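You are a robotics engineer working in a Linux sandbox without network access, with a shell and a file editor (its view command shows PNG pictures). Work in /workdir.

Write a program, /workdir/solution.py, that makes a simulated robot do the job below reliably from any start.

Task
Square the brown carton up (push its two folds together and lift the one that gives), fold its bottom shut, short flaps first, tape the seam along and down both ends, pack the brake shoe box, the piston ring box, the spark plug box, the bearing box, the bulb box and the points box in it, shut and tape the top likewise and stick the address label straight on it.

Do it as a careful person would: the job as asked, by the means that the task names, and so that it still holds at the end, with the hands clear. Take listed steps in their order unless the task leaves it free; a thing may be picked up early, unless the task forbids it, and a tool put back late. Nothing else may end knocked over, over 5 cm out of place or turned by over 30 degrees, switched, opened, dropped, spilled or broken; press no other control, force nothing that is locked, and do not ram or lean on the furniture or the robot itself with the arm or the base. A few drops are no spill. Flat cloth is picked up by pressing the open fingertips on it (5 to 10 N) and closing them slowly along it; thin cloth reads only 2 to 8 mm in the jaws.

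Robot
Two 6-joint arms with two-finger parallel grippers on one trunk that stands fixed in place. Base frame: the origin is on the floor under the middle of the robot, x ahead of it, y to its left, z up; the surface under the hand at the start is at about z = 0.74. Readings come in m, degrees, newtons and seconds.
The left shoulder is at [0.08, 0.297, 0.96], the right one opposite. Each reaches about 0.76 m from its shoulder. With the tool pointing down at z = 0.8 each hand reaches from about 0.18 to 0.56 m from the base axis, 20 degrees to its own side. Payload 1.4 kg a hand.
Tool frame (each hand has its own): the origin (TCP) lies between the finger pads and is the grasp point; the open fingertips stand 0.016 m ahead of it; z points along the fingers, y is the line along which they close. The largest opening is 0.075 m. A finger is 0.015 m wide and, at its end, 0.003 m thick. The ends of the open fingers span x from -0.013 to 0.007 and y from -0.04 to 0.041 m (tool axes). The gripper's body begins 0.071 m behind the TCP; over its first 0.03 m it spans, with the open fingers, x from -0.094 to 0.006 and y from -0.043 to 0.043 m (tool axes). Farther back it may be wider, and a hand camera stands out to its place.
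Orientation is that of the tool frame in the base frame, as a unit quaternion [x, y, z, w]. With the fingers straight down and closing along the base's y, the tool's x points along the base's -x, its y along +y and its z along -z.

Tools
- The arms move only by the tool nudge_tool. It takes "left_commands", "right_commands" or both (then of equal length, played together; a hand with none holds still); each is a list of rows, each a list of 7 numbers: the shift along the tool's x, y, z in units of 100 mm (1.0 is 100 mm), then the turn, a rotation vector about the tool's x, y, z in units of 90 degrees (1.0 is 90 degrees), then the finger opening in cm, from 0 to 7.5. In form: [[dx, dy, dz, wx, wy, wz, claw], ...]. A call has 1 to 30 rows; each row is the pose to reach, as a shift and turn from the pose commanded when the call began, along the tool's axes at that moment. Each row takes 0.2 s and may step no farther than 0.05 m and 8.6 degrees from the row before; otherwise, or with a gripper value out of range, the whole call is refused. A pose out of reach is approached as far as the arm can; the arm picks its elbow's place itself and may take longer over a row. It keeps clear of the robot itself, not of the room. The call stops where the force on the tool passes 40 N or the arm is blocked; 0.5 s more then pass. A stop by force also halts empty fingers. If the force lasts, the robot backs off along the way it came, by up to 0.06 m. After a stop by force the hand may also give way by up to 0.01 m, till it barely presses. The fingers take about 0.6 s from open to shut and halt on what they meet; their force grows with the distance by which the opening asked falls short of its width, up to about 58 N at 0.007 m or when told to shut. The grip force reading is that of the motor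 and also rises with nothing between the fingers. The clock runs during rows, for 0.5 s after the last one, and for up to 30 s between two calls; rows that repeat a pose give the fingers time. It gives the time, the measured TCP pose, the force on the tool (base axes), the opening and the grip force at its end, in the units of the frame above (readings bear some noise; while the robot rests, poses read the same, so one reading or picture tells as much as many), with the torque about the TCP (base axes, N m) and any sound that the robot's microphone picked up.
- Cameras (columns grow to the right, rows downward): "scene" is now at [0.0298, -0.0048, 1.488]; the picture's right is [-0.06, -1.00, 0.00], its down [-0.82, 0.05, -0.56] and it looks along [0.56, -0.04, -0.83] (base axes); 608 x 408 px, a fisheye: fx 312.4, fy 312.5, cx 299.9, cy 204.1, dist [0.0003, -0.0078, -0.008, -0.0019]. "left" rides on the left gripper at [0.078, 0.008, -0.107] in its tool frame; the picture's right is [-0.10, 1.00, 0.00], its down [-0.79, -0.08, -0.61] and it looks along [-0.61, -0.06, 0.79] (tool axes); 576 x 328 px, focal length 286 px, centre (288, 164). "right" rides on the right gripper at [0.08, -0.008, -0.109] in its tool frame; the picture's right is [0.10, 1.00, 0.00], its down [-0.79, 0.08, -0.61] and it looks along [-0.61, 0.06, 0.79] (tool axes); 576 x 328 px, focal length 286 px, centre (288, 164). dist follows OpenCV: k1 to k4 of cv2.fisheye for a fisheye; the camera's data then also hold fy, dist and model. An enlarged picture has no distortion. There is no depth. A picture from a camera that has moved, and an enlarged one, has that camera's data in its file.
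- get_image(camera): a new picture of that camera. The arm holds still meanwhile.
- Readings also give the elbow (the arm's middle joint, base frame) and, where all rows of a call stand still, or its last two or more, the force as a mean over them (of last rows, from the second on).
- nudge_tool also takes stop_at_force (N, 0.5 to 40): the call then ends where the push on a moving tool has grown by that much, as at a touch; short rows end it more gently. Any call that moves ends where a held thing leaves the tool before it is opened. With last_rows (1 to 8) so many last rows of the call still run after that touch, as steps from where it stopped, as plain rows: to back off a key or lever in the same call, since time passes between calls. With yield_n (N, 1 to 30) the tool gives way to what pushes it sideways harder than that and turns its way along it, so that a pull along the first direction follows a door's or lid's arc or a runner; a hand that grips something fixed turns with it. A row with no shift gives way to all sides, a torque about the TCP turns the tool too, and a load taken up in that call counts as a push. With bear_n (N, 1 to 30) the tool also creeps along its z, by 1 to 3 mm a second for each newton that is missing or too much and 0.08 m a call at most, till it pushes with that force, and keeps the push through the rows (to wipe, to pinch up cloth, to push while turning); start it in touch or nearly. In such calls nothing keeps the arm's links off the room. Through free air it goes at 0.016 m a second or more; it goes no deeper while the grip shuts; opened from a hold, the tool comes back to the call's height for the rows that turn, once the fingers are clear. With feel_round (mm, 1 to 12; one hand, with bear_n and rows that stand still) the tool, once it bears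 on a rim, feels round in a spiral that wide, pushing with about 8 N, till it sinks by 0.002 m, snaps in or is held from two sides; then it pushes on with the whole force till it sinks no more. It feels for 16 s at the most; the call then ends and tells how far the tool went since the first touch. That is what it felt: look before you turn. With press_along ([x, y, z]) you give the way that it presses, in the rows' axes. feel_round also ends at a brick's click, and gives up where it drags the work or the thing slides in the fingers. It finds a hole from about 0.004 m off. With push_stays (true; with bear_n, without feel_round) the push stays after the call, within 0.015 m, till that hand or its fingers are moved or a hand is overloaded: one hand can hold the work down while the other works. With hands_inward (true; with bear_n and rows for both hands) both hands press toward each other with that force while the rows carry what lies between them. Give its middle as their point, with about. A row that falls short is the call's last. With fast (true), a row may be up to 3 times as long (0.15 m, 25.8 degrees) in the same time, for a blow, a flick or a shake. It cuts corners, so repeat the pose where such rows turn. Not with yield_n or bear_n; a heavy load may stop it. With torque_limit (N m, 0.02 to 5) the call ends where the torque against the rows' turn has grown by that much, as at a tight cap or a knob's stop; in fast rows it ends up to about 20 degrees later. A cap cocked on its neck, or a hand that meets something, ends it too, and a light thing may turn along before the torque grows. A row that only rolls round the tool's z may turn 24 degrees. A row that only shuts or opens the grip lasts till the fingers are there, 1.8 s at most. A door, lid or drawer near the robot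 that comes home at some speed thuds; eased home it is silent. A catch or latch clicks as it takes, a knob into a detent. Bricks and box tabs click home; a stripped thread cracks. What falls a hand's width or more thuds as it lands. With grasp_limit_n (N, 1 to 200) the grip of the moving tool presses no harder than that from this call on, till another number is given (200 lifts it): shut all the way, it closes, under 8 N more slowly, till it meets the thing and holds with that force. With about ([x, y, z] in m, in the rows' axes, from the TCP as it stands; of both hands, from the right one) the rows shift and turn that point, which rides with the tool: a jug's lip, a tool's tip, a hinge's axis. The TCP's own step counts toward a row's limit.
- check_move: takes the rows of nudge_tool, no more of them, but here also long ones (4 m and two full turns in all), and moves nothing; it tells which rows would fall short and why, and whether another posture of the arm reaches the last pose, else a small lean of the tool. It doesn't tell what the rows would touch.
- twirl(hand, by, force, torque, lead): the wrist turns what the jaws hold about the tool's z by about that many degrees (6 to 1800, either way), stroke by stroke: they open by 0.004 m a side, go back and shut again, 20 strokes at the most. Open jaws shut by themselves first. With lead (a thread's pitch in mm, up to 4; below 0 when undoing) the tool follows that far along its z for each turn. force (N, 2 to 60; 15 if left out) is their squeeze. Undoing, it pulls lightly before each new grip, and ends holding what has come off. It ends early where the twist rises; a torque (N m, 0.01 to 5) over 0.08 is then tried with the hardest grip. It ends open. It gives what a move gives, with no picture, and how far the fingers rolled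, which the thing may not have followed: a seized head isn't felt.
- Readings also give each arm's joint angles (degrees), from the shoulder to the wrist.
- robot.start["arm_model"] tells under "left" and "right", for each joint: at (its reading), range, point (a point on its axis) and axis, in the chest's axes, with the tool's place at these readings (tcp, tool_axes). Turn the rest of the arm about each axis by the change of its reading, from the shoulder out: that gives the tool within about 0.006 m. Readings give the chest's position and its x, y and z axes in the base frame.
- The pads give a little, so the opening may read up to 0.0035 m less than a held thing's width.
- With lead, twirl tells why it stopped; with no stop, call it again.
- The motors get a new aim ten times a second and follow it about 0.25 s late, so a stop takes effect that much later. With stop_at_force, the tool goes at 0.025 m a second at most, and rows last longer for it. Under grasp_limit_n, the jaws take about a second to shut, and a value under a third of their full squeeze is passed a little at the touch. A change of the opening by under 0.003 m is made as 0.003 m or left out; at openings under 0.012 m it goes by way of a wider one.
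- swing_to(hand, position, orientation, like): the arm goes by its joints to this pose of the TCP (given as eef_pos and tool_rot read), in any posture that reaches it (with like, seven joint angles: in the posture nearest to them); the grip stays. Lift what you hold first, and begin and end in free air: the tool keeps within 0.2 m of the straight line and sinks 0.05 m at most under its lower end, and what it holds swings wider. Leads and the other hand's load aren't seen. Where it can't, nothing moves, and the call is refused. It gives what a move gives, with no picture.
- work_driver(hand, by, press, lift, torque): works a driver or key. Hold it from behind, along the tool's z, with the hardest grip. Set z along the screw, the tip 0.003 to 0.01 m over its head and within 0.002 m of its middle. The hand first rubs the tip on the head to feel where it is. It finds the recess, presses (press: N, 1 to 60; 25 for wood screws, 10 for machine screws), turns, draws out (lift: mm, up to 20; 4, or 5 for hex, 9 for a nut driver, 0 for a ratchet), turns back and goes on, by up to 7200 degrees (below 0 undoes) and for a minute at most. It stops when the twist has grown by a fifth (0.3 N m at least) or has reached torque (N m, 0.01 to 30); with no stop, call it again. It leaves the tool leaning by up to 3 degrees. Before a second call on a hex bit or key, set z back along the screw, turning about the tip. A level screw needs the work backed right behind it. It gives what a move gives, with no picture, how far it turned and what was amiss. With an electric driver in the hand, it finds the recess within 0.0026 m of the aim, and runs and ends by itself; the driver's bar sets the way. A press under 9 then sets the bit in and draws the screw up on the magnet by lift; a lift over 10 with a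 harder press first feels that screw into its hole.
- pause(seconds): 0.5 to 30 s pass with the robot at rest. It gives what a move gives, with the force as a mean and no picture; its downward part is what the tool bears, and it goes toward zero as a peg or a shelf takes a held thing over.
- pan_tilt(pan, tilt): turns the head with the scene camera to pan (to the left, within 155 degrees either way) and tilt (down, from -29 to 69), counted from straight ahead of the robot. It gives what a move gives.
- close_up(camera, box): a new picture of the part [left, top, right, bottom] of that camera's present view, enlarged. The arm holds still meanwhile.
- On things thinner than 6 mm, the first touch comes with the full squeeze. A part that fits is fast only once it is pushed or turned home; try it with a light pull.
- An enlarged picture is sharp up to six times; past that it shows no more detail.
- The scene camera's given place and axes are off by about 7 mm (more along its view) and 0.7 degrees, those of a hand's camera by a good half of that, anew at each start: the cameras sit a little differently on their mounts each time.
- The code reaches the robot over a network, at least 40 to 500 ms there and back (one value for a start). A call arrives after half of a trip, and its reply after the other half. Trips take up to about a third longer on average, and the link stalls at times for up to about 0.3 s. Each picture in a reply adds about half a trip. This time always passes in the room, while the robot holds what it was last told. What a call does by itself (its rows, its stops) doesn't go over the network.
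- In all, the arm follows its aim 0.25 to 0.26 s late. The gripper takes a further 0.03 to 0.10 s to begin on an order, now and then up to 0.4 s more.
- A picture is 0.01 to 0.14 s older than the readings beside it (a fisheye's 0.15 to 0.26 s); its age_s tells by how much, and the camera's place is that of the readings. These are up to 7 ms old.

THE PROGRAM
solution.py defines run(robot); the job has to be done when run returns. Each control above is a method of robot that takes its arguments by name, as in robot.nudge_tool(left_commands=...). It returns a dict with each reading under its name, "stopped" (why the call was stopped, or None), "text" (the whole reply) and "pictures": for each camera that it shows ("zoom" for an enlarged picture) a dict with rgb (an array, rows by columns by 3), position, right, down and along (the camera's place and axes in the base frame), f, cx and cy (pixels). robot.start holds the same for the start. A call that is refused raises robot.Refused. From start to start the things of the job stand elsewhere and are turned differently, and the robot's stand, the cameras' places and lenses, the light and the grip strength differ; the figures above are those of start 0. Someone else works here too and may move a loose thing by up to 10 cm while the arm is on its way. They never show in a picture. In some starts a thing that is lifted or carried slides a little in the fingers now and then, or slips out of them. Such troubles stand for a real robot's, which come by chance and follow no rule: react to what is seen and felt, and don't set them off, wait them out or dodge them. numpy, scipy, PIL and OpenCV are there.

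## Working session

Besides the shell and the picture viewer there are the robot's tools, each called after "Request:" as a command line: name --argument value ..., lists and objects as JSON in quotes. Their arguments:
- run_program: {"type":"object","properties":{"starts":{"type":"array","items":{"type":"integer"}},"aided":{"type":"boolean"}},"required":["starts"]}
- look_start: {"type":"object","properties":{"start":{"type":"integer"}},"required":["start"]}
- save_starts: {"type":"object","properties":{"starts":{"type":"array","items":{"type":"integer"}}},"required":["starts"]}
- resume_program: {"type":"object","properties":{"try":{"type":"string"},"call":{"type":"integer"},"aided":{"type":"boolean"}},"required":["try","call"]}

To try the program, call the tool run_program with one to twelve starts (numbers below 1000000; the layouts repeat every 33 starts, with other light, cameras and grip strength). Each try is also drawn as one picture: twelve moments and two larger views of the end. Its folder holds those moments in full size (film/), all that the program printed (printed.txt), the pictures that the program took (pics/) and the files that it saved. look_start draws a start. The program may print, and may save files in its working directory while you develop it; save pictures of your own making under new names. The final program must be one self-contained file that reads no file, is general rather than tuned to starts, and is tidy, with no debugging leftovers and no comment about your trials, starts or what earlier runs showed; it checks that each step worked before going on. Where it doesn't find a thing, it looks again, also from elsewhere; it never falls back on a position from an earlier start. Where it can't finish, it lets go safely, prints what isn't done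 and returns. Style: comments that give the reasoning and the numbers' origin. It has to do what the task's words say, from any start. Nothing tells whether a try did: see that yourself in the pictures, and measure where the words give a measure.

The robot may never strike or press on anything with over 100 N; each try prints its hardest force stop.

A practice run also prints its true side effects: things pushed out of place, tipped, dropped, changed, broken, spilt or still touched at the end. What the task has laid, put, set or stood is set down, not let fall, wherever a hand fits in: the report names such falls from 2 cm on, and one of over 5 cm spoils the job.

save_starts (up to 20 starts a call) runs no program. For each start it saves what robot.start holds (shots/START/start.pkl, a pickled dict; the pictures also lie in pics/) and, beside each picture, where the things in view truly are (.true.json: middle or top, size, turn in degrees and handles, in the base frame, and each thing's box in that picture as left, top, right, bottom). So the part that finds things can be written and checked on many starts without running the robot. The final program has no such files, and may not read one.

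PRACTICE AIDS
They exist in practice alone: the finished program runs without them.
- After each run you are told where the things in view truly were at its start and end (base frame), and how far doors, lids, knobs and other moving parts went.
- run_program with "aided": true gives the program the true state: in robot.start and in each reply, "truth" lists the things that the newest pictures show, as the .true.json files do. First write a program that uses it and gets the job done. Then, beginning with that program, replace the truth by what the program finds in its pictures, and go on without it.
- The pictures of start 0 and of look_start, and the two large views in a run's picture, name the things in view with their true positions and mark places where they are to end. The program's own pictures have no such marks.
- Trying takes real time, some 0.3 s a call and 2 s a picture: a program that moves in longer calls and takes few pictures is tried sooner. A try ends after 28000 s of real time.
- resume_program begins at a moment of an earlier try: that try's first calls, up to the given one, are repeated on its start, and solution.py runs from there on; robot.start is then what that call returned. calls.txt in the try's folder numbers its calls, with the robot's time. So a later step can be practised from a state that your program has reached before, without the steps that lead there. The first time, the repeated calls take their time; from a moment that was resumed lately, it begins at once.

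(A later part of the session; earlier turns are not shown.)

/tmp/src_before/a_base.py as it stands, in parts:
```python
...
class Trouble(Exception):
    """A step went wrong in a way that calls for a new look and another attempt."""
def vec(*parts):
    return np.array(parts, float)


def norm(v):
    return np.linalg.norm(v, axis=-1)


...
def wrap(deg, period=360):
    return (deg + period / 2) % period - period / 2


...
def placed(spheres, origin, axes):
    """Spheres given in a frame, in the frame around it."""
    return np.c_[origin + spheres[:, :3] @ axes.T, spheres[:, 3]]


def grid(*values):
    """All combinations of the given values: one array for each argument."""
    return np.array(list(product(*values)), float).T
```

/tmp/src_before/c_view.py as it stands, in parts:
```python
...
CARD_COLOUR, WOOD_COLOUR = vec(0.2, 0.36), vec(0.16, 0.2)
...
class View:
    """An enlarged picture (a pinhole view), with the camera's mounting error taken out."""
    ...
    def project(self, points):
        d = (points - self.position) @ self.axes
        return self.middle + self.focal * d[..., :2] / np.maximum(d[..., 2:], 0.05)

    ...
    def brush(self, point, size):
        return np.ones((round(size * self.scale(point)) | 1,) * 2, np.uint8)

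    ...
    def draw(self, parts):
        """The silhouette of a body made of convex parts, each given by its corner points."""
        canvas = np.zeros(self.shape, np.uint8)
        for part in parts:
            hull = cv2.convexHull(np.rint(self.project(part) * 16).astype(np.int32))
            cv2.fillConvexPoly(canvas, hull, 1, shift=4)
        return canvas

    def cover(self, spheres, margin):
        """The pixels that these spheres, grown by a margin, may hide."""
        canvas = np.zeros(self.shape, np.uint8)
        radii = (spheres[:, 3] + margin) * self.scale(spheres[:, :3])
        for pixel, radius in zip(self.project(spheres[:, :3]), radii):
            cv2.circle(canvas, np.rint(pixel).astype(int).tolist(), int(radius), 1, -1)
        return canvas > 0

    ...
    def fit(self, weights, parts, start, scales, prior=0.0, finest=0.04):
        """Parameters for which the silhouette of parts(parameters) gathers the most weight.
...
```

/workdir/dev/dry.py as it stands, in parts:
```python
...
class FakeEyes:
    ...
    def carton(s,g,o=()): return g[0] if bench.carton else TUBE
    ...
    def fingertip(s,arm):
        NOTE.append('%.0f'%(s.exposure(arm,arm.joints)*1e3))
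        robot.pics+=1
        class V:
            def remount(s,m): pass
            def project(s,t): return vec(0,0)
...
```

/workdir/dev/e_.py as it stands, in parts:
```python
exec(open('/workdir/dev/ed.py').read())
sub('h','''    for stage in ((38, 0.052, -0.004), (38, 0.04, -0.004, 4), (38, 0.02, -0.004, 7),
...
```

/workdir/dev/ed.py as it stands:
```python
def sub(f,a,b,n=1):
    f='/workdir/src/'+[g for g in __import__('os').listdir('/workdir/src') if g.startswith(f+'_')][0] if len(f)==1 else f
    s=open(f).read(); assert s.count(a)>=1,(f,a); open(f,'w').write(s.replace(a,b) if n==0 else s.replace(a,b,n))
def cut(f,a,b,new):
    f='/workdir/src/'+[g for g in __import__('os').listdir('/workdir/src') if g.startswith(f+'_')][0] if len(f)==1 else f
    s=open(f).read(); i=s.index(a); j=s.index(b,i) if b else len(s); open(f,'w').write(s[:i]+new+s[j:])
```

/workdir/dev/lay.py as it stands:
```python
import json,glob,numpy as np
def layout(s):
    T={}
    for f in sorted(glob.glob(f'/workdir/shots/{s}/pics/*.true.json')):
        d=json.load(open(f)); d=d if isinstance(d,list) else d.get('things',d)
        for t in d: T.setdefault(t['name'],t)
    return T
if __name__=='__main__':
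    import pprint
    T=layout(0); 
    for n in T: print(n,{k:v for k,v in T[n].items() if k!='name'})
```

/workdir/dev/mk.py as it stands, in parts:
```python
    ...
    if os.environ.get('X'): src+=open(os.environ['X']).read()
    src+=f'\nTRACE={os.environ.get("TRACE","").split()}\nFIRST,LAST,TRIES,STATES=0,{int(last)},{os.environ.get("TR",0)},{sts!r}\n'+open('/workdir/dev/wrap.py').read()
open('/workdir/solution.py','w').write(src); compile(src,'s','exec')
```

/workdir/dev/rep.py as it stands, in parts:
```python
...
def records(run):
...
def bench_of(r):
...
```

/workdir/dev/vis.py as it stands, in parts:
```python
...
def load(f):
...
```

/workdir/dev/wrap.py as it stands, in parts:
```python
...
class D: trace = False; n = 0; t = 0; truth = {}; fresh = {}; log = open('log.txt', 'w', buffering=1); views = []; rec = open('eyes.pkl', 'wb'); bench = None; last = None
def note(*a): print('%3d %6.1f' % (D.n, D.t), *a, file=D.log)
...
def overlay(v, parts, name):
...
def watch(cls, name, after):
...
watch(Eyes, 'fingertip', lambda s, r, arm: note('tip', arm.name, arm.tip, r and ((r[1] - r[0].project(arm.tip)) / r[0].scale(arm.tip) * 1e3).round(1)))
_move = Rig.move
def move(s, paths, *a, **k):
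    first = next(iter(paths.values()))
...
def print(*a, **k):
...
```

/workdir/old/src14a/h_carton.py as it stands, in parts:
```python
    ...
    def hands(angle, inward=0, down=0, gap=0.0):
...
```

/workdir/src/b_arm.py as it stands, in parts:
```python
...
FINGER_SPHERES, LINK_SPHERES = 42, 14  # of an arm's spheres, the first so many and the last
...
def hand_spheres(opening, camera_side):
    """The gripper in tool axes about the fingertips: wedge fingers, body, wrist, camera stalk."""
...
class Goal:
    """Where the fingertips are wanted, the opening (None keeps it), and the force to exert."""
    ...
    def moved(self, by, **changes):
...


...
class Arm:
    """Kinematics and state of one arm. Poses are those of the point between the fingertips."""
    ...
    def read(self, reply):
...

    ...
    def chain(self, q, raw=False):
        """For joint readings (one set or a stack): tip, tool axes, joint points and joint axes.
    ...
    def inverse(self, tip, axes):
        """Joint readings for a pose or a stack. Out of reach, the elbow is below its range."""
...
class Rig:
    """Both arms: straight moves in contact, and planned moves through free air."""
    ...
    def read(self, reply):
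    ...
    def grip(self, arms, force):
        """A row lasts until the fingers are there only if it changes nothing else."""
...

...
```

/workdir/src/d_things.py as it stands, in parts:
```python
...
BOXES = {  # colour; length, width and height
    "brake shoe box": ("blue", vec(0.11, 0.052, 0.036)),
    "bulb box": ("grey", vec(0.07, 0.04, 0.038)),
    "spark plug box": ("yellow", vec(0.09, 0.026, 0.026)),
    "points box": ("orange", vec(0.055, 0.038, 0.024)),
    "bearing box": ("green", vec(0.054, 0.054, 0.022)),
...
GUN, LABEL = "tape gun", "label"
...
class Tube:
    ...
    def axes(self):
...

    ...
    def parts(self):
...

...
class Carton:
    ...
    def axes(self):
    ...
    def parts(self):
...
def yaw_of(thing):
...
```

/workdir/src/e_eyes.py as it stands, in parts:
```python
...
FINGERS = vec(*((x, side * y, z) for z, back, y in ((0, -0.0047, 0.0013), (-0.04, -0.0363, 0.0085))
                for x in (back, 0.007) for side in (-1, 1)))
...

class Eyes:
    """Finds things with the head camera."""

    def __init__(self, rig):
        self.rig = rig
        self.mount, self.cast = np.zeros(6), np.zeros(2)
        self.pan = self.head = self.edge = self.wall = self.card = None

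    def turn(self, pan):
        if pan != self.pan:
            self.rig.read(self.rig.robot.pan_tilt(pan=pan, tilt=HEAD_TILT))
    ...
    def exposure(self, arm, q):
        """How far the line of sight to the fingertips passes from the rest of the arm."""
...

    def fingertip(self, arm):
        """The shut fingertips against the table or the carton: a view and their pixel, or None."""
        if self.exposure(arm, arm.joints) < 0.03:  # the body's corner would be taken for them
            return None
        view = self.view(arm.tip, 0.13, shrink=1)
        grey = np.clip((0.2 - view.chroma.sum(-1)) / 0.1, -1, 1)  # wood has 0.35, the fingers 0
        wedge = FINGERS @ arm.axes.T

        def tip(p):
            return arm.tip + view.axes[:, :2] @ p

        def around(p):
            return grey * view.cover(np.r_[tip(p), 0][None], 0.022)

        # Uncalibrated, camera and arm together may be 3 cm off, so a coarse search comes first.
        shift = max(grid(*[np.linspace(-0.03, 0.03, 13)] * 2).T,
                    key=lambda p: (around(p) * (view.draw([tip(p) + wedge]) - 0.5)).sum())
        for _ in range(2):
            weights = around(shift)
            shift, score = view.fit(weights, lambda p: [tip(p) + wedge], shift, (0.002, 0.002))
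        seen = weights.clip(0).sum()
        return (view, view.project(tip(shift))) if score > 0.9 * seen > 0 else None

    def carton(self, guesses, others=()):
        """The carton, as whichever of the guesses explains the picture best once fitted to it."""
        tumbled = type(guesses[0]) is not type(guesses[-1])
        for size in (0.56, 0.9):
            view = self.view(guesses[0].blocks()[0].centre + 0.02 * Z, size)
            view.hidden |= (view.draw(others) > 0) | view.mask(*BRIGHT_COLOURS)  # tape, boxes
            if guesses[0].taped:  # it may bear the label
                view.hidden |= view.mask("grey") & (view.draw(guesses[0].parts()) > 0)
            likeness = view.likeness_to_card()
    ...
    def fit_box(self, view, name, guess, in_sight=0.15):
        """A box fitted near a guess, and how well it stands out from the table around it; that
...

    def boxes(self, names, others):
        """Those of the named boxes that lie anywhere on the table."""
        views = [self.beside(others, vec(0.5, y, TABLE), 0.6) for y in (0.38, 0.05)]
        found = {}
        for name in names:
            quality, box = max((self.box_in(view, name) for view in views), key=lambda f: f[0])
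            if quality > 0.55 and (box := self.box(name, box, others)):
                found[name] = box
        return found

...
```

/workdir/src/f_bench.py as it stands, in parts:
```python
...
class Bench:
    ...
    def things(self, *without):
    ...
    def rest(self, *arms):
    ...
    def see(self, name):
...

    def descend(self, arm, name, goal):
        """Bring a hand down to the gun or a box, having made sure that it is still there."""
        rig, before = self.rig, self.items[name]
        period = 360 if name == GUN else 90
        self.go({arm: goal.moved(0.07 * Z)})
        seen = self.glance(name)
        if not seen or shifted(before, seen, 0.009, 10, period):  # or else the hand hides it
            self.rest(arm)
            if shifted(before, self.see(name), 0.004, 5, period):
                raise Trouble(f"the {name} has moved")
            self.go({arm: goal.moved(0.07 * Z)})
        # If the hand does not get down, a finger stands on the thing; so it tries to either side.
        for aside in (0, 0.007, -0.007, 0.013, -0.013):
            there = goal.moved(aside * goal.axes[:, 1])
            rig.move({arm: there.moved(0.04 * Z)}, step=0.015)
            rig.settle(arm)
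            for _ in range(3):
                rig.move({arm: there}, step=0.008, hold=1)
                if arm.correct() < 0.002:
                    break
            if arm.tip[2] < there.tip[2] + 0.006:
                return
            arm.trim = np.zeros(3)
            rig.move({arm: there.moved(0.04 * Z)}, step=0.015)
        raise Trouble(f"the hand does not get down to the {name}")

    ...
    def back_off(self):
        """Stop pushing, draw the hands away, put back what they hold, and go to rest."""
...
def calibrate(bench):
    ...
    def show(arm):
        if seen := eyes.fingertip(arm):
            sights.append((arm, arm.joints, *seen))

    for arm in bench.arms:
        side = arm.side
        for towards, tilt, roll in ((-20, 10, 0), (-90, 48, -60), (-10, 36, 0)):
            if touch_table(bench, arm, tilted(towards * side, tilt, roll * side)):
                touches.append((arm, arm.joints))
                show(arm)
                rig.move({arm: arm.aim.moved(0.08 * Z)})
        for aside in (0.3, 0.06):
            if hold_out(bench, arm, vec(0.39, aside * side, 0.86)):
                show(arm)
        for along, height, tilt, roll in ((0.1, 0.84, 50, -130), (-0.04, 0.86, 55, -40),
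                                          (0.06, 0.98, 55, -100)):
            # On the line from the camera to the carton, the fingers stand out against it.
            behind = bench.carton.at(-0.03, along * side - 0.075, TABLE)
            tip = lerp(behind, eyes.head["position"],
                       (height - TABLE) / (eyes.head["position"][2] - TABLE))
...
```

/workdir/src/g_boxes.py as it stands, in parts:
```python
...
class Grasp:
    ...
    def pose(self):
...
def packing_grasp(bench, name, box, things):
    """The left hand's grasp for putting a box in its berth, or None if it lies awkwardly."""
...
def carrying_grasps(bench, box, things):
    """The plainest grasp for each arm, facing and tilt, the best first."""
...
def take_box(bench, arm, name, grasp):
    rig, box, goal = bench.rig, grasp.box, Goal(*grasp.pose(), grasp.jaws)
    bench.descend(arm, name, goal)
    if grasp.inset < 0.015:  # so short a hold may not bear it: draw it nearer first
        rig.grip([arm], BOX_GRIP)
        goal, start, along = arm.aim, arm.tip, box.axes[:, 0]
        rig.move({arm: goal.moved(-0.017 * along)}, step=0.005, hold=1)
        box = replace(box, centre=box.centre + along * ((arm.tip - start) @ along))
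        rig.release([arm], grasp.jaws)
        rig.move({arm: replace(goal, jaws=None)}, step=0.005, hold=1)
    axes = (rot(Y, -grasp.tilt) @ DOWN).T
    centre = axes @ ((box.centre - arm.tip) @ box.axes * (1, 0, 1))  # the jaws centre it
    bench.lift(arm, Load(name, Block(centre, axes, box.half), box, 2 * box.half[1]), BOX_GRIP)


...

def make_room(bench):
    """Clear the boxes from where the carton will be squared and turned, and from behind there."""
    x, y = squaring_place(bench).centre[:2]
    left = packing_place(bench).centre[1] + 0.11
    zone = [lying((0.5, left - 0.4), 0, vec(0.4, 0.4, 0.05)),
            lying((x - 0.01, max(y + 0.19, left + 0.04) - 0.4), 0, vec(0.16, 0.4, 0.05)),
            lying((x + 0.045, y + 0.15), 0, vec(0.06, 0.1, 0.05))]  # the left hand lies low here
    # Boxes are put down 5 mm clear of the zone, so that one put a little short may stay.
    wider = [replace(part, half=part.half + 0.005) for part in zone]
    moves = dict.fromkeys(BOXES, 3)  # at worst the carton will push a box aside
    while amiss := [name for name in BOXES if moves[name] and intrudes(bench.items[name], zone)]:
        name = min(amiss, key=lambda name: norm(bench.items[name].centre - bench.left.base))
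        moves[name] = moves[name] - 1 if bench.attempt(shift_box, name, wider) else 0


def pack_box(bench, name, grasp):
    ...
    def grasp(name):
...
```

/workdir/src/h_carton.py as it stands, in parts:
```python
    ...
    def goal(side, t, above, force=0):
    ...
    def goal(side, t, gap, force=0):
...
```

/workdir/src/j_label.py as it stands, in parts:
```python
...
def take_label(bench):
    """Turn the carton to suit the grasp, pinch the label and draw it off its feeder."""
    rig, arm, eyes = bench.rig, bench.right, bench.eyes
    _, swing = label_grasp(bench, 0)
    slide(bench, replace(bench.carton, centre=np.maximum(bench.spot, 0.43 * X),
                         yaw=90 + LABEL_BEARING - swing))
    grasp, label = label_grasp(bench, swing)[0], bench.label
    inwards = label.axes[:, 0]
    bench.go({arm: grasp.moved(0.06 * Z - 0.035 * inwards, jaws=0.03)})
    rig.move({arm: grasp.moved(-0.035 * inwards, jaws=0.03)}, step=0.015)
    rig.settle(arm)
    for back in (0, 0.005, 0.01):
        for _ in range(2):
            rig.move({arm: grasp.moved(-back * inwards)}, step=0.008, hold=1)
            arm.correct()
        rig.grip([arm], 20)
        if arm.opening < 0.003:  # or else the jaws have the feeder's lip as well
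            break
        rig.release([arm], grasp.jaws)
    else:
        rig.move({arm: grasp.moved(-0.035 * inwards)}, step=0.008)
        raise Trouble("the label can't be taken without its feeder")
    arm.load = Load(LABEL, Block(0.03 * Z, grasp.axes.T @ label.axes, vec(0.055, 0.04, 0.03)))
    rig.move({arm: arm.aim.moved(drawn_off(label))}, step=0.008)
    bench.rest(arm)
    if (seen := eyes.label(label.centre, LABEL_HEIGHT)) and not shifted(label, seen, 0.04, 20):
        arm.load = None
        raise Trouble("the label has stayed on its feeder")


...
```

```bash
cd /workdir/dev; cat > s_.py <<'EOF'
exec(open('rep.py').read())
for run,n,name in (('131_start98',132,'points box'),('131_start87',484,'brake shoe box'),('131_start87',750,'bearing box')):
    r=[r for r in records(run) if r['name']=='box' and r['args'][0]==name and r['n']>=n][0]
    b=bench_of(r); box=r['result']; things=b.things(b.items[name])
    gs=[(0,b.left,packing_grasp(b,name,box,things))] if name[1]=='r' else carrying_grasps(b,box,things)[:4]
    for m,arm,g in gs:
        print(run,r['n'],name,round(m,2),arm.name,'yaw',round(yaw_of(g.box)),g.tilt,g.inset,round(g.height,4),g.lean,g.skew,g.pose()[0],arm.inverse(*g.pose()).round())
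EOF
timeout 300 python s_.py; cat > /workdir/solution.py <<'EOF'
def run(robot):
    robot.get_image(camera='left')
    robot.close_up(camera='scene',box=[150,60,300,210])
EOF
```

```text
131_start98 132 points box 1.41 left yaw -12 56.0 0.019 0.012 0.0 -10.0 [0.771 0.188 0.752] [ 6. 78. 44. -1. 77. -9.]
131_start87 484 brake shoe box 0 left yaw 86 30.0 0.026 0.019 0.0 0.0 [0.6   0.483 0.759] [-14.  69.  45.  52. 119.  70.]
131_start87 750 bearing box 2.7 left yaw 21 34.0 0.022 0.011 0.0 0.0 [0.687 0.424 0.751] [-10.  69.  49.  23.  97.  10.]
131_start87 750 bearing box 2.67 left yaw 21 38.0 0.022 0.011 0.0 0.0 [0.687 0.424 0.751] [-10.  65.  60.  13.  98.  10.]
131_start87 750 bearing box 2.49 left yaw 21 52.0 0.022 0.013 0.0 0.0 [0.687 0.424 0.753] [ -9.  58.  83. -17. 101.   8.]
```

Request:
resume_program --try "131_start98" --call 138

```text
start 98: the program ran to its end; ended at 288 s after 2 calls; force stops 0; side effects: pk shoes is still touched; picture: runs/132_start98/film.png
truly, at the start (base frame, m): brake shoe box middle [0.606, 0.328, 0.758], turned -61.0 degrees; brown carton inside top [0.381, -0.072, 0.818], turned -89.0 degrees; piston ring box middle [0.658, -0.04, 0.749], turned 110.0 degrees; spark plug box middle [0.409, 0.154, 0.753], turned -25.0 degrees; bearing box middle [0.53, 0.17, 0.751], turned 140.0 degrees; bulb box middle [0.368, 0.288, 0.759], turned -136.0 degrees; points box middle [0.777, 0.188, 0.752], turned 78.0 degrees; address label middle [0.573, -0.546, 0.815], turned -84.0 degrees; brown carton back bottom flap middle [0.339, -0.222, 0.751], turned to 0.0 degrees (shut 90.0, open 0.0); brown carton back wall middle [0.428, -0.221, 0.751], turned to 178.0 degrees (shut 90.0, open 0.0); steel plate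 middle [0.443, 0.54, 0.753], turned -80.0 degrees; brown carton front bottom flap middle [0.337, -0.072, 0.742], turned to 0.0 degrees (shut 90.0, open 0.0); brown carton left bottom flap middle [0.34, -0.037, 0.748], turned to 0.0 degrees (shut 90.0, open 0.0); brown carton left wall middle [0.425, -0.036, 0.748], turned to 2.0 degrees (shut 90.0, open 0.0); brown carton back top flap middle [0.517, -0.219, 0.751], turned to 0.0 degrees (shut 90.0, open 0.0); plate rest middle [0.518, 0.54, 0.746], turned -90.0 degrees
truly, at the end (base frame, m): brake shoe box middle [0.609, 0.328, 0.758], turned -59.0 degrees; brown carton inside top [0.381, -0.072, 0.818], turned -89.0 degrees; bearing box middle [0.469, 0.348, 0.751], turned -90.0 degrees; bulb box middle [0.368, 0.288, 0.759], turned -136.0 degrees; points box middle [0.777, 0.188, 0.752], turned 78.0 degrees; address label middle [0.573, -0.546, 0.815], turned -84.0 degrees; carton leaflet middle [0.81, -0.083, 0.873], turned -90.0 degrees; brown carton left top flap middle [0.51, -0.034, 0.748], turned to 0.0 degrees (shut 90.0, open 0.0); brown carton front top flap middle [0.514, -0.069, 0.742], turned to 0.0 degrees (shut 90.0, open 0.0); steel plate middle [0.593, 0.54, 0.753], turned -60.0 degrees; red tape gun middle [0.48, -0.394, 0.769], turned 5.0 degrees; brown carton left wall middle [0.425, -0.036, 0.748], turned to 2.0 degrees (shut 90.0, open 0.0); brown carton back top flap middle [0.517, -0.219, 0.751], turned to 0.0 degrees (shut 90.0, open 0.0); brown carton back wall middle [0.428, -0.221, 0.751], turned to 178.0 degrees (shut 90.0, open 0.0); plate rest middle [0.518, 0.54, 0.746], turned -90.0 degrees; brown carton back bottom flap middle [0.339, -0.222, 0.751], turned to 0.0 degrees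 (shut 90.0, open 0.0)
truly, parts that move: brown carton back bottom flap turns from 90 (shut) to 0 (open) degrees: 0 at the start, 0 to 0 on the way, 0 at the end; brown carton back wall turns from 90 (shut) to 0 (open) degrees: 178 at the start, 178 to 178 on the way, 178 at the end; brown carton front bottom flap turns from 90 (shut) to 0 (open) degrees: 0 at the start, 0 to 0 on the way, 0 at the end; brown carton left bottom flap turns from 90 (shut) to 0 (open) degrees: 0 at the start, 0 to 0 on the way, 0 at the end; brown carton left wall turns from 90 (shut) to 0 (open) degrees: 2 at the start, 2 to 2 on the way, 2 at the end; brown carton back top flap turns from 90 (shut) to 0 (open) degrees: 0 at the start, 0 to 0 on the way, 0 at the end; brown carton left top flap turns from 90 (shut) to 0 (open) degrees: 0 at the start, 0 to 0 on the way, 0 at the end; brown carton front top flap turns from 90 (shut) to 0 (open) degrees: 0 at the start, 0 to 0 on the way, 0 at the end
```

Request:
resume_program --try "131_start87" --call 492

```text
start 87: the program ran to its end; ended at 859 s after 2 calls; force stops 0; side effects: pk shoes is still touched; points box was let fall 2 cm into its place; picture: runs/133_start87/film.png
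truly, at the start (base frame, m): brown carton middle [0.478, 0.155, 0.742], turned -90.0 degrees; brake shoe box middle [0.607, 0.514, 0.758], turned 86.0 degrees; brown carton inside top [0.433, 0.155, 0.818], turned -90.0 degrees; piston ring box middle [0.657, 0.238, 0.749], turned 84.0 degrees; spark plug box middle [0.489, 0.457, 0.753], turned -58.0 degrees; bearing box middle [0.698, 0.428, 0.751], turned 22.0 degrees; bulb box middle [0.361, 0.434, 0.759], turned -78.0 degrees; points box middle [0.658, 0.156, 0.752], turned 68.0 degrees; address label middle [0.593, -0.325, 0.815], turned -90.0 degrees; brown carton back bottom flap middle [0.389, 0.005, 0.751], turned to 0.0 degrees (shut 90.0, open 0.0); brown carton left bottom flap middle [0.393, 0.19, 0.748], turned to 0.0 degrees (shut 90.0, open 0.0); brown carton front bottom flap middle [0.389, 0.155, 0.742], turned to 0.0 degrees (shut 90.0, open 0.0); brown carton back wall middle [0.478, 0.005, 0.751], turned to 178.0 degrees (shut 90.0, open 0.0); brown carton left wall middle [0.478, 0.19, 0.748], turned to 2.0 degrees (shut 90.0, open 0.0); brown carton back top flap middle [0.567, 0.005, 0.751], turned to 0.0 degrees (shut 90.0, open 0.0); brown carton left top flap middle [0.563, 0.19, 0.748], turned to 0.0 degrees (shut 90.0, open 0.0)
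truly, at the end (base frame, m): brown carton middle [0.468, 0.083, 0.792], turned -89.0 degrees; brake shoe box middle [0.607, 0.514, 0.758], turned 86.0 degrees; piston ring box middle [0.657, 0.238, 0.749], turned 84.0 degrees; spark plug box middle [0.387, 0.003, 0.76], turned -5.0 degrees; bearing box middle [0.698, 0.428, 0.751], turned 22.0 degrees; bulb box middle [0.374, 0.105, 0.765], turned -175.0 degrees; address label middle [0.593, -0.325, 0.815], turned -90.0 degrees; steel plate middle [0.593, 0.74, 0.753], turned -60.0 degrees; plate rest middle [0.518, 0.74, 0.746], turned -90.0 degrees; steel plate middle [0.443, 0.74, 0.753], turned -80.0 degrees; brown carton left wall middle [0.39, 0.193, 0.792], turned to 88.9 degrees (shut 90.0, open 0.0); brown carton left top flap middle [0.39, 0.193, 0.877], turned to -0.0 degrees (shut 90.0, open 0.0); brown carton left bottom flap middle [0.391, 0.154, 0.746], turned to 90.0 degrees (shut 90.0, open 0.0); brown carton right top flap middle [0.393, -0.031, 0.877], turned to -0.0 degrees (shut 90.0, open 0.0); label feeder middle [0.619, -0.325, 0.777], turned -90.0 degrees; red tape gun middle [0.361, -0.19, 0.769], turned -51.0 degrees
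truly, parts that move: brown carton back bottom flap turns from 90 (shut) to 0 (open) degrees: 0 at the start, -5.5 to 90.5 on the way, 90.3 at the end; brown carton left bottom flap turns from 90 (shut) to 0 (open) degrees: 0 at the start, 0 to 155.7 on the way, 90 at the end; brown carton front bottom flap turns from 90 (shut) to 0 (open) degrees: 0 at the start, 0 to 90.5 on the way, 90.3 at the end; brown carton back wall turns from 90 (shut) to 0 (open) degrees: 178 at the start, 45 to 178 on the way, 91.1 at the end; brown carton left wall turns from 90 (shut) to 0 (open) degrees: 2 at the start, 2 to 135 on the way, 88.9 at the end; brown carton back top flap turns from 90 (shut) to 0 (open) degrees: 0 at the start, 0 to 4.4 on the way, 0.1 at the end; brown carton left top flap turns from 90 (shut) to 0 (open) degrees: 0 at the start, 0 to 0 on the way, -0 at the end; brown carton front top flap turns from 90 (shut) to 0 (open) degrees: 0 at the start, -2.9 to 1.6 on the way, 1 at the end
```

```bash
cd /workdir; ls runs/13[23]*/pics; python -c "
import cv2,glob,numpy as np
rows=[]
for r in ('132','133'):
    fs=sorted(glob.glob(f'runs/{r}*/pics/*.png'))[-2:]
    rows.append(np.hstack([cv2.resize(cv2.imread(f),(576,328) if 'left' in f else (328,328)) for f in fs]))
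cv2.imwrite('v/m.png',np.vstack(rows))"
```

```text
runs/132_start98/pics:
171_left.json
171_left.png
173_zoom.json
173_zoom.png

runs/133_start87/pics:
545_left.json
545_left.png
546_zoom.json
546_zoom.png
```

View /workdir/v/m.png

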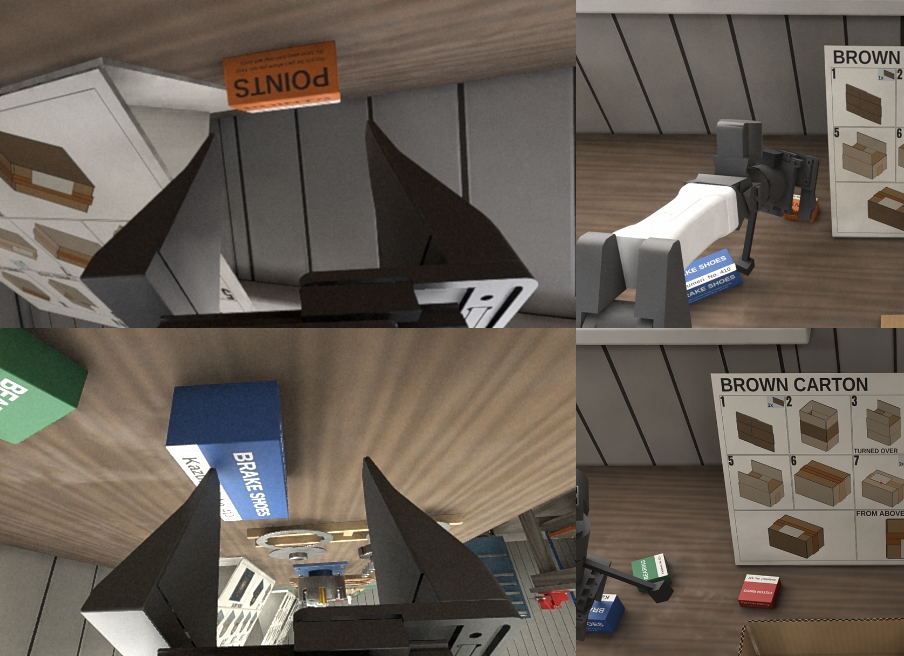

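```bash
cd /workdir; grep -a "PRINT\|===== \(9\|13\)" runs/131_start95/log.txt | cut -c1-90; n=$(grep -a "right hand): the held" runs/131_start95/log.txt | head -1 | awk '{print $1}'); dev/m 131_start95 $((n-14)) $((n+14))
```

```text
103  196.2 PRINT stopped in row 7 (left hand): the held thing left the tool; the commanded
155  296.6 PRINT stopped in row 7 (left hand): the held thing left the tool; the commanded
417  836.3 PRINT the tape has not been laid in one piece; trying again
579 1149.0 ===== 9 packing the boxes real 1119
647 1293.0 PRINT the points box is not in the hand; trying again
769 1544.1 PRINT a long flap has not given way; trying again
911 1829.1 ===== 13 sticking on the label real 1764
938 1892.3 PRINT stopped in row 2 (right hand): the held thing left the tool; the commande
945 1904.0 ===== 13 sticking on the label real 1834
956 1911.8 PRINT the label is not to be seen; trying again
960 1917.0 ===== 13 sticking on the label real 1855
971 1924.8 PRINT the label is not to be seen; trying again
975 1930.1 ===== 13 sticking on the label real 1876
986 1937.9 PRINT the label is not to be seen; trying again
990 1943.2 ===== 13 sticking on the label real 1898
1001 1950.9 PRINT Stopped: the label is not to be seen. Not done: sticking on the label, p
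924 l [.395 .176 .808] e[-1 1 0] r [.444 -.122 .809] e[1 -1 1] 
925 carton Carton [.419 .027 28.5 -.375 90. 90. 90. 90.] 
926 l [.491 .136 .811] e[-5 -3 3] F2 r [.362 -.078 .804] e[-2 1 -4] F2 
927 l [.498 .164 .81] e[-2 -4 2] r [.36 -.106 .804] e[0 2 -4] 
929 carton Carton [.429 .028 -8. -.188 90. 90. 90. 90.] 
930 label (array([.601, -.492, .815]), 16)
932 r [.526 -.51 .814] e[-3 3 -1] o30.0 
933 r [.53 -.512 .817] e[1 1 2] o30.0 
934 r [.53 -.512 .817] e[1 1 2] o30.0 
935 r [.529 -.513 .814] e[-1 0 -1] o30.0 
936 r [.563 -.507 .821] e[0 -4 6] o22.1 
937 r [.562 -.504 .814] e[-1 -1 -1] o22.1 
938 ! stopped in row 2 (right hand): the held thing left the tool; the commanded pose is now the measured one stopped in row 2 (ri
938 r [.566 -.506 .825] e[0 0 0] 
938 PRINT stopped in row 2 (right hand): the held thing left the tool; the commanded pose is now the measured one; trying again
939 l [.485 .408 1.123] e[0 0 0] r [.566 -.505 .826] e[0 0 0] 
940 r [.551 -.495 .845] e[1 -1 -5] 
945 ===== 13 sticking on the label real 1834
946 carton Carton [.429 .029 -8. .375 90. 90. 90. 90.] 
947 label None
947 > take_label
948 label None
951 label None
```

```bash
cd /workdir; grep -a "PRINT\|===== \(9\|10\)\|spark plug box\|> .*points" runs/131_start90/log.txt | grep -av "None" | sed -E 's/array//; s/ +/ /g' | cut -c1-80 | head -60; n=$(grep -a "left hand): the held" runs/131_start90/log.txt | head -1 | awk '{print $1}'); dev/m 131_start90 $((n-8)) $((n+4))
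```

```text
 12 5.8 spark plug box (([0.517, 0.252, 0.753]), -20)
 73 144.8 spark plug box (([0.506, 0.252, 0.753]), -21)
111 209.2 PRINT the hand does not get down to the piston ring box; trying again
153 293.3 > shift_box spark plug box
154 293.3 spark plug box (([0.506, 0.252, 0.753]), -21)
154 293.3 > carry_box spark plug box
154 293.3 > take_box spark plug box
156 300.4 spark plug box (([0.506, 0.252, 0.753]), -21)
174 335.0 spark plug box (([0.45 , 0.53 , 0.753]), 29)
549 1151.7 ===== 9 packing the boxes real 1021
551 1151.7 > pack_box points box
551 1151.7 > take_box points box
570 1196.7 spark plug box (([0.45 , 0.53 , 0.753]), 29)
570 1196.7 > pack_box spark plug box
570 1196.7 > take_box spark plug box
572 1202.2 spark plug box (([0.45 , 0.53 , 0.753]), 29)
578 1219.1 PRINT stopped in row 18 (left hand): the held thing left the tool; th
603 1244.3 PRINT the spark plug box is not to be seen; moving the carton aside
619 1294.5 > shift_box spark plug box
637 1309.8 PRINT the spark plug box is not to be seen; trying again
676 1381.7 PRINT the spark plug box is not to be seen; moving the carton aside
693 1434.4 > shift_box spark plug box
711 1449.7 PRINT the spark plug box is not to be seen; trying again
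759 1542.5 PRINT the spark plug box is not to be seen; moving the carton aside
776 1593.5 > shift_box spark plug box
794 1609.0 PRINT the spark plug box is not to be seen; trying again
848 1708.5 PRINT the spark plug box is not to be seen; moving the carton aside
866 1761.6 > shift_box spark plug box
884 1776.6 PRINT the spark plug box is not to be seen; trying again
888 1782.9 ===== 9 packing the boxes real 1530
923 1849.0 PRINT the spark plug box is not to be seen; moving the carton aside
939 1896.9 > shift_box spark plug box
957 1912.1 PRINT the spark plug box is not to be seen; trying again
990 1973.9 spark plug box (([0.567, 0.109, 0.753]), -168)
992 1979.7 > shift_box spark plug box
993 1979.7 spark plug box (([0.569, 0.11 , 0.753]), -168)
993 1979.7 > carry_box spark plug box
993 1979.7 > take_box spark plug box
995 1987.3 spark plug box (([0.569, 0.11 , 0.753]), -168)
1040 2053.4 PRINT the hand does not get down to the spark plug box; trying again
1073 2125.5 spark plug box (([0.569, 0.11 , 0.753]), -168)
1073 2125.5 > shift_box spark plug box
1074 2125.5 spark plug box (([0.569, 0.11 , 0.753]), -168)
1074 2125.5 > carry_box spark plug box
1074 2125.5 > take_box spark plug box
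1076 2134.5 spark plug box (([0.569, 0.11 , 0.753]), -168)
1121 2199.7 PRINT the hand does not get down to the spark plug box; trying again
1145 2226.3 PRINT the spark plug box is not to be seen; moving the carton aside
1160 2273.9 > shift_box spark plug box
1178 2288.9 PRINT the spark plug box is not to be seen; trying again
1213 2365.6 spark plug box (([0.586, 0.088, 0.753]), 42)
1213 2365.6 > shift_box spark plug box
1214 2365.6 spark plug box (([0.586, 0.088, 0.753]), 42)
1214 2365.6 > carry_box spark plug box
1214 2365.6 > take_box spark plug box
1219 2385.9 spark plug box (([0.586, 0.088, 0.753]), 42)
1238 2430.0 spark plug box (([0.414, 0.303, 0.753]), -1)
1240 2430.0 spark plug box (([0.413, 0.303, 0.753]), -2)
1240 2430.0 > pack_box spark plug box
1240 2430.0 > take_box spark plug box
570 spark plug box (array([.45 , .53 , .753]), 29)
570 > pack_box spark plug box
570 > take_box spark plug box
572 spark plug box (array([.45 , .53 , .753]), 29)
573 l [.436 .518 0.8] e[7 -1 7] o49.8 
574 l [.43 .518 .793] e[0 0 0] o49.8 
575 l [.43 .518 .755] e[0 0 2] o49.8 
576 l [.429 .518 .752] e[0 0 -1] o25.2 
577 l [.422 .514 .809] e[-7 -5 -19] o25.2 
578 ! stopped in row 18 (left hand): the held thing left the tool; the commanded pose is now the measured one heard: thud stopped 
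578 PRINT stopped in row 18 (left hand): the held thing left the tool; the commanded pose is now the measured one; trying again
579 l [.487 .175 .977] e[0 0 0] r [.499 -.296 1.139] e[0 0 0] 
```

```bash
cd /workdir; for d in runs/{118,119,120,121,122,125,128,131}_*; do [ -f $d/log.txt ] || continue; grep -a -B3 -A2 "   ! .*held thing left" $d/log.txt | grep -av PRINT | sed -E 's/; the commanded pose.*measured one( heard: [a-z]*)?.*/\1/; s/: the held thing left the tool//; s/ +/ /g; s/ e\[[^]]*\]//g; s/ r \[ ?0.(49|50).*//; s/stopped in//; s/0\./\./g' | awk -v d=${d#runs/} '/^--/{printf "\n%s ",d; next} NR==1{printf "%s ",d} {$1=""; printf "|%s",substr($0,1,42)} END{if(NR)print ""}'; done | cut -c1-230; ls -d runs/{118,119,120,121,122,125,128,131}_* | wc -l
```

```text
121_start47 | 1326.9 r [ .293 -.209 .787] r1 o59.7 | T[| 1328.8 r [ .294 -.21 .749] r1 o59.7 | T[.| 1331.0 r [ .294 -.211 .748] r1 o21.9 | T[| 1333.2 ! row 7 (right hand)| 1333.2 r [ .352 -.405 .856] r0 o.0 | T[.4
121_start48 | 294.7 l [.547 .461 .758] r1 o75.1 | T[.42| 298.2 l [.545 .462 .756] r1 o51.8 | T[.42| 30.5 l [.535 .456 .809] r2 o52.1 | T[.426| 302.6 ! row 1 (left hand)| 304.2 l [.543 .458 .821] r0 o.0
125_start65 | 107.0 l [.35 .435 .788] r1 o74.9 | T[.541| 1071.9 l [.349 .436 .748] r1 o74.9 | T[.5| 1074.9 l [.349 .435 .746] r1 o55.0 | T[.5| 1077.7 ! row 7 (left hand)| 1077.7 l [.343 .433 .803] r0 o31.1 | T[.5
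125_start66 | 612.4 r [ .295 -.27 .788] r1 o59.8 | T[.4| 614.3 r [ .294 -.27 .748] r1 o59.8 | T[.4| 616.4 r [ .295 -.271 .748] r1 o21.8 | T[.| 618.8 ! row 7 (right hand)| 618.8 r [ .309 -.473 .858] r0 o.0 | T[.40
131_start90 | 1207.8 l [.43 .518 .755] r1 o49.8| 1211.1 l [.429 .518 .752] r0 o25.2| 1213.5 l [.422 .514 .809] r1 o25.2| 1219.1 ! row 18 (left hand)| 122.6 l [.487 .175 .977] r0 o.0
131_start95 | 188.1 l [.402 .207 .792] r1 o75.0| 19.0 l [.402 .205 .751] r1 o75.0| 193.2 l [.403 .205 .75 ] r1 o54.1| 196.2 ! row 7 (left hand)| 196.2 l [.396 .206 .816] r0 o33.4
131_start95 | 289.4 l [.554 .115 .749] r1 o49.6| 29.6 l [.554 .115 .749] r1 o49.6| 293.9 l [.556 .114 .753] r0 o25.3| 296.6 ! row 7 (left hand)| 296.6 l [.553 .115 .819] r0 o5.3
131_start95 | 1887.1 r [ .529 -.513 .814] r1 o3.0| 1889.0 r [ .563 -.507 .821] r1 o22.1| 189.2 r [ .562 -.504 .814] r1 o22.1| 1892.3 ! row 2 (right hand)| 1892.3 r [ .566 -.506 .825] r0 o.6
131_start97 | 151.7 l [.377 .257 .793] r1 o61.9| 153.7 l [.377 .258 .752] r1 o61.9| 157.1 l [.377 .258 .752] r1 o37.0| 159.0 ! row 6 (left hand)| 159.0 l [.371 .26 .797] r0 o25.2
61
```

```bash
cd /workdir/dev; ls ../shots | wc -l; cat > s_.py <<'EOF'
exec(open('rep.py').read())
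out=[];tiles=[]
for d in sorted(glob.glob('/workdir/shots/*'))[:40]:
    s=pickle.load(open(d+'/start.pkl','rb'))
    for n in('left','right'):
        p=s['pictures'][n]; arm=Arm(n); arm.read(s); v=View(p,np.zeros(6),np.zeros(2),1)
        px=[v.project(arm.tip+arm.axes@vec(0.007,k*arm.opening/2,0)) for k in(-1,1)]
        im=p['rgb'][...,::-1].copy()
        for q in px: cv2.drawMarker(im,tuple(np.rint(q).astype(int).tolist()),(0,255,0),0,7)
        tiles.append(im[95:165,190:390])
        out.append(np.r_[np.ravel(px),p['f'],np.median(v.chroma[:100].reshape(-1,2),0)])
print(np.mean(out,0),np.std(out,0))
cv2.imwrite('/workdir/v/m.png',np.vstack([np.hstack(tiles[5*k:5*k+5]) for k in range(8)]))
EOF
timeout 300 python s_.py
```

```text
53
[215.325 126.317 362.83  126.36  285.7     0.156   0.181] [0.524 6.756 0.626 5.815 0.    0.042 0.069]
```

View /workdir/v/m.png

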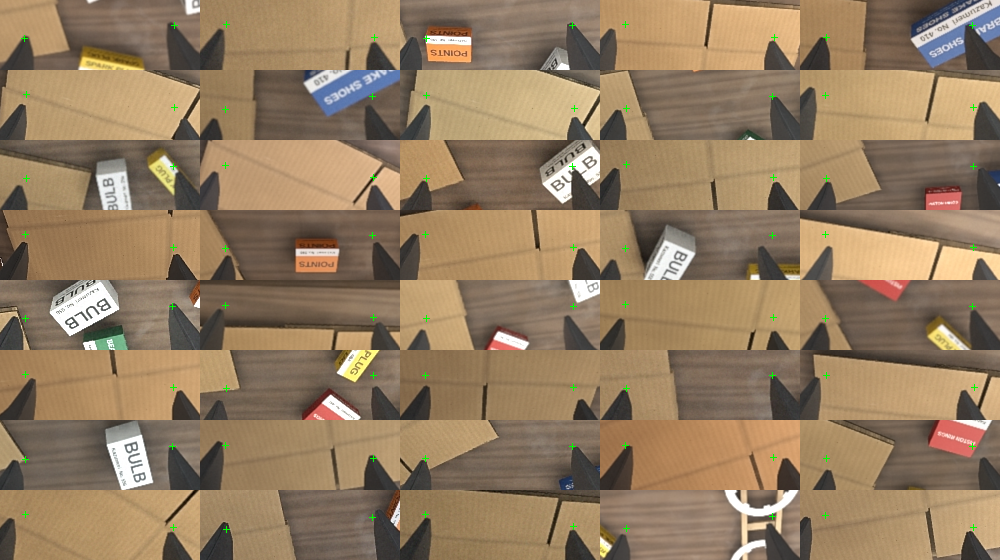

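```bash
cd /workdir/dev; cat > s2.py <<'EOF'
exec(open('/workdir/dev/ed.py').read())
sub('j','''        rig.grip([arm], 20)
        if arm.opening < 0.003:  # or else the jaws have the feeder's lip as well
            break
''','''        with suppress(Trouble):  # the call is stopped if the jaws slip off the feeder's lip
            rig.grip([arm], 20)
            if arm.opening < 0.003:  # or else they have the lip as well
                break
''')
cut('e','''    def fingertip(self, arm):''','''    def carton(self, guesses''','''    def fingertip(self, arm):
        """The shut fingertips as the head sees them: a view and their pixel, or None."""
        if self.exposure(arm, arm.joints) < 0.03:  # the body's corner would be taken for them
            return None
        view = self.view(arm.tip, 0.13, shrink=1)
        shift = fingertip_shift(view, arm)
        return None if shift is None else (view, view.project(arm.tip + view.axes[:, :2] @ shift))

    def hand_view(self, arm):
        """The picture of a hand's camera, which is placed by the calibrated pose of the hand."""
        reply = self.rig.read(self.rig.robot.get_image(camera=arm.name))
        view = View(reply["pictures"][arm.name], *self.hands[arm.name])
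        tip, axes, _, _ = arm.chain(arm.joints, raw=True)
        turn = arm.axes @ axes.T
        view.position, view.axes = arm.tip + turn @ (view.position - tip), turn @ view.axes
        return view

    def calibrate_hand(self, arm):
        """A hand camera's colour cast and mounting error, from the shut fingers on bare table."""
        view, (mount, cast) = self.hand_view(arm), self.hands[arm.name]
        tint = np.median(view.chroma[view.cover(np.r_[arm.tip, 0][None], 0.03)], 0) - WOOD_COLOUR
        view.chroma -= tint
        if (shift := fingertip_shift(view, arm)) is not None:
            self.hands[arm.name] = mount - np.r_[shift, np.zeros(4)], cast + tint

''')
sub('e','''class Eyes:
    """Finds things with the head camera."""
''','''def fingertip_shift(view, arm):
    """How far right and down of their reckoned place a view shows the shut fingertips, against the
    table or the carton; None if it doesn't."""
    grey = np.clip((0.2 - view.chroma.sum(-1)) / 0.1, -1, 1)  # wood has 0.35, the fingers 0
    wedge = FINGERS @ arm.axes.T

    def tip(p):
        return arm.tip + view.axes[:, :2] @ p

    def around(p):
        return grey * view.cover(np.r_[tip(p), 0][None], 0.022)

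    # Uncalibrated, camera and arm together may be 3 cm off, so a coarse search comes first.
    shift = max(grid(*[np.linspace(-0.03, 0.03, 13)] * 2).T,
                key=lambda p: (around(p) * (view.draw([tip(p) + wedge]) - 0.5)).sum())
    for _ in range(2):
        weights = around(shift)
        shift, score = view.fit(weights, lambda p: [tip(p) + wedge], shift, (0.002, 0.002))
    return shift if score > 0.9 * weights.clip(0).sum() > 0 else None


class Eyes:
    """Finds things with the head camera, and guides a grasp with the camera on the hand."""
''')
sub('e','''        self.mount, self.cast = np.zeros(6), np.zeros(2)
''','''        self.mount, self.cast = np.zeros(6), np.zeros(2)
        self.hands = {arm.name: (self.mount, self.cast) for arm in rig.arms}  # for their cameras
''')
sub('e','''    def boxes(self, names, others):''','''    def box_offset(self, arm, name, box):
        """How far from its reckoned place the hand above a box sees it; zero if it doesn't."""
        view = self.hand_view(arm)
        fingers = placed(hand_spheres(arm.opening, arm.side)[:FINGER_SPHERES], arm.tip, arm.axes)
        view.hidden = cv2.dilate(view.draw([fingers[::2, :3], fingers[1::2, :3]]),
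                                 view.brush(arm.tip, 0.008)) > 0
        guesses = [replace(box, centre=box.centre + aside * arm.axes[:, 1])
                   for aside in (0, 0.02, -0.02)]
        quality, seen = max((self.fit_box(view, name, guess) for guess in guesses),
                            key=lambda f: f[0])
        return (seen.centre - box.centre) * (quality > 0.6)

    def boxes(self, names, others):''')
sub('f','''                touches.append((arm, arm.joints))
                show(arm)
''','''                touches.append((arm, arm.joints))
                show(arm)
                eyes.calibrate_hand(arm)
''')
cut('f','''    def descend(self, arm, name, goal):''','''        rig, before = self.rig, self.items[name]''','''    def descend(self, arm, name, goal):
        """Bring a hand down to the gun or a box, having made sure that it is still there. Far from
        the calibrated postures the hand may be 3 cm off, so for a box it goes by its own camera;
        gives how far that has moved the goal."""
''')
sub('f','''        # If the hand does not get down, a finger stands on the thing; so it tries to either side.
        for aside in (0, 0.007, -0.007, 0.013, -0.013):
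            there = goal.moved(aside * goal.axes[:, 1])
''','''        rig.move({arm: goal.moved(0.045 * Z)}, step=0.015)
        offset = np.zeros(3) if name == GUN else self.eyes.box_offset(arm, name, before)
        if norm(offset) > 0.04:
            raise Trouble(f"the {name} has moved")
        # If the hand does not get down, a finger stands on the thing; so it tries to either side.
        for aside in (0, 0.007, -0.007, 0.013, -0.013):
            there = goal.moved(offset + aside * goal.axes[:, 1])
''')
sub('f','''            if arm.tip[2] < there.tip[2] + 0.006:
                return
''','''            if arm.tip[2] < there.tip[2] + 0.006:
                return offset
''')
sub('g','''    rig, box, goal = bench.rig, grasp.box, Goal(*grasp.pose(), grasp.jaws)
    bench.descend(arm, name, goal)
''','''    rig, box = bench.rig, grasp.box
    offset = bench.descend(arm, name, Goal(*grasp.pose(), grasp.jaws))
    box = replace(box, centre=box.centre + offset)
''')
EOF
python s2.py
python - <<'EOF'
s=open('/workdir/dev/wrap.py').read()
s=s.replace("_move = Rig.move\n","""_hv = Eyes.hand_view
def hv(s, arm):
    v = _hv(s, arm); D.views.append((int(v.picture['rgb'].sum()), np.packbits(v.hidden), v)); return v
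Eyes.hand_view = hv
_fb = Eyes.fit_box
def fb(s, *a, **k):
    r = _fb(s, *a, **k); D.fits = getattr(D, 'fits', [])[-2:] + [r]; return r
Eyes.fit_box = fb
def a_off(s, r, arm, n, box):
    q, b = max(D.fits, key=lambda f: f[0]); d = b.centre - box.centre
    note('OFFSET', arm.name[0], n[:3], (d * 1e3).round()[:2], 'y%.0f q%.2f' % (wrap(yaw_of(b) - yaw_of(box)), q), arm.joints.round()); overlay(D.views[-1][2], b.parts(), 'hand')
watch(Eyes, 'box_offset', a_off)
watch(Eyes, 'calibrate_hand', lambda s, r, arm: note('HAND', arm.name, (s.hands[arm.name][0][:2] * 1e3).round(1), s.hands[arm.name][1]))
_move = Rig.move
""")
open('/workdir/dev/wrap.py','w').write(s)
open('/workdir/dev/x_hand.py','w').write('''
def make_room(bench):
    for name in BOXES:
        box = bench.see(name); things = bench.things(box)
        gs = [(bench.left, packing_grasp(bench, name, box, things))] + [g[1:] for g in carrying_grasps(bench, box, things)[-1:]]
        for arm, g in gs:
            if g:
                try:
                    bench.descend(arm, name, Goal(*g.pose(), g.jaws))
                    bench.eyes.box_offset(arm, name, box)
                    bench.rig.move({arm: arm.aim.moved(0.07 * Z)})
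                except Trouble as t:
                    print(t); bench.back_off()
        bench.rest()
''')
EOF
grep -n "class Dry\|Eyes\.\|def get_image\|eyes\." dry.py | head -20; X=x_hand.py python mk.py 2
```

```text
44:    exposure=Eyes.exposure
```

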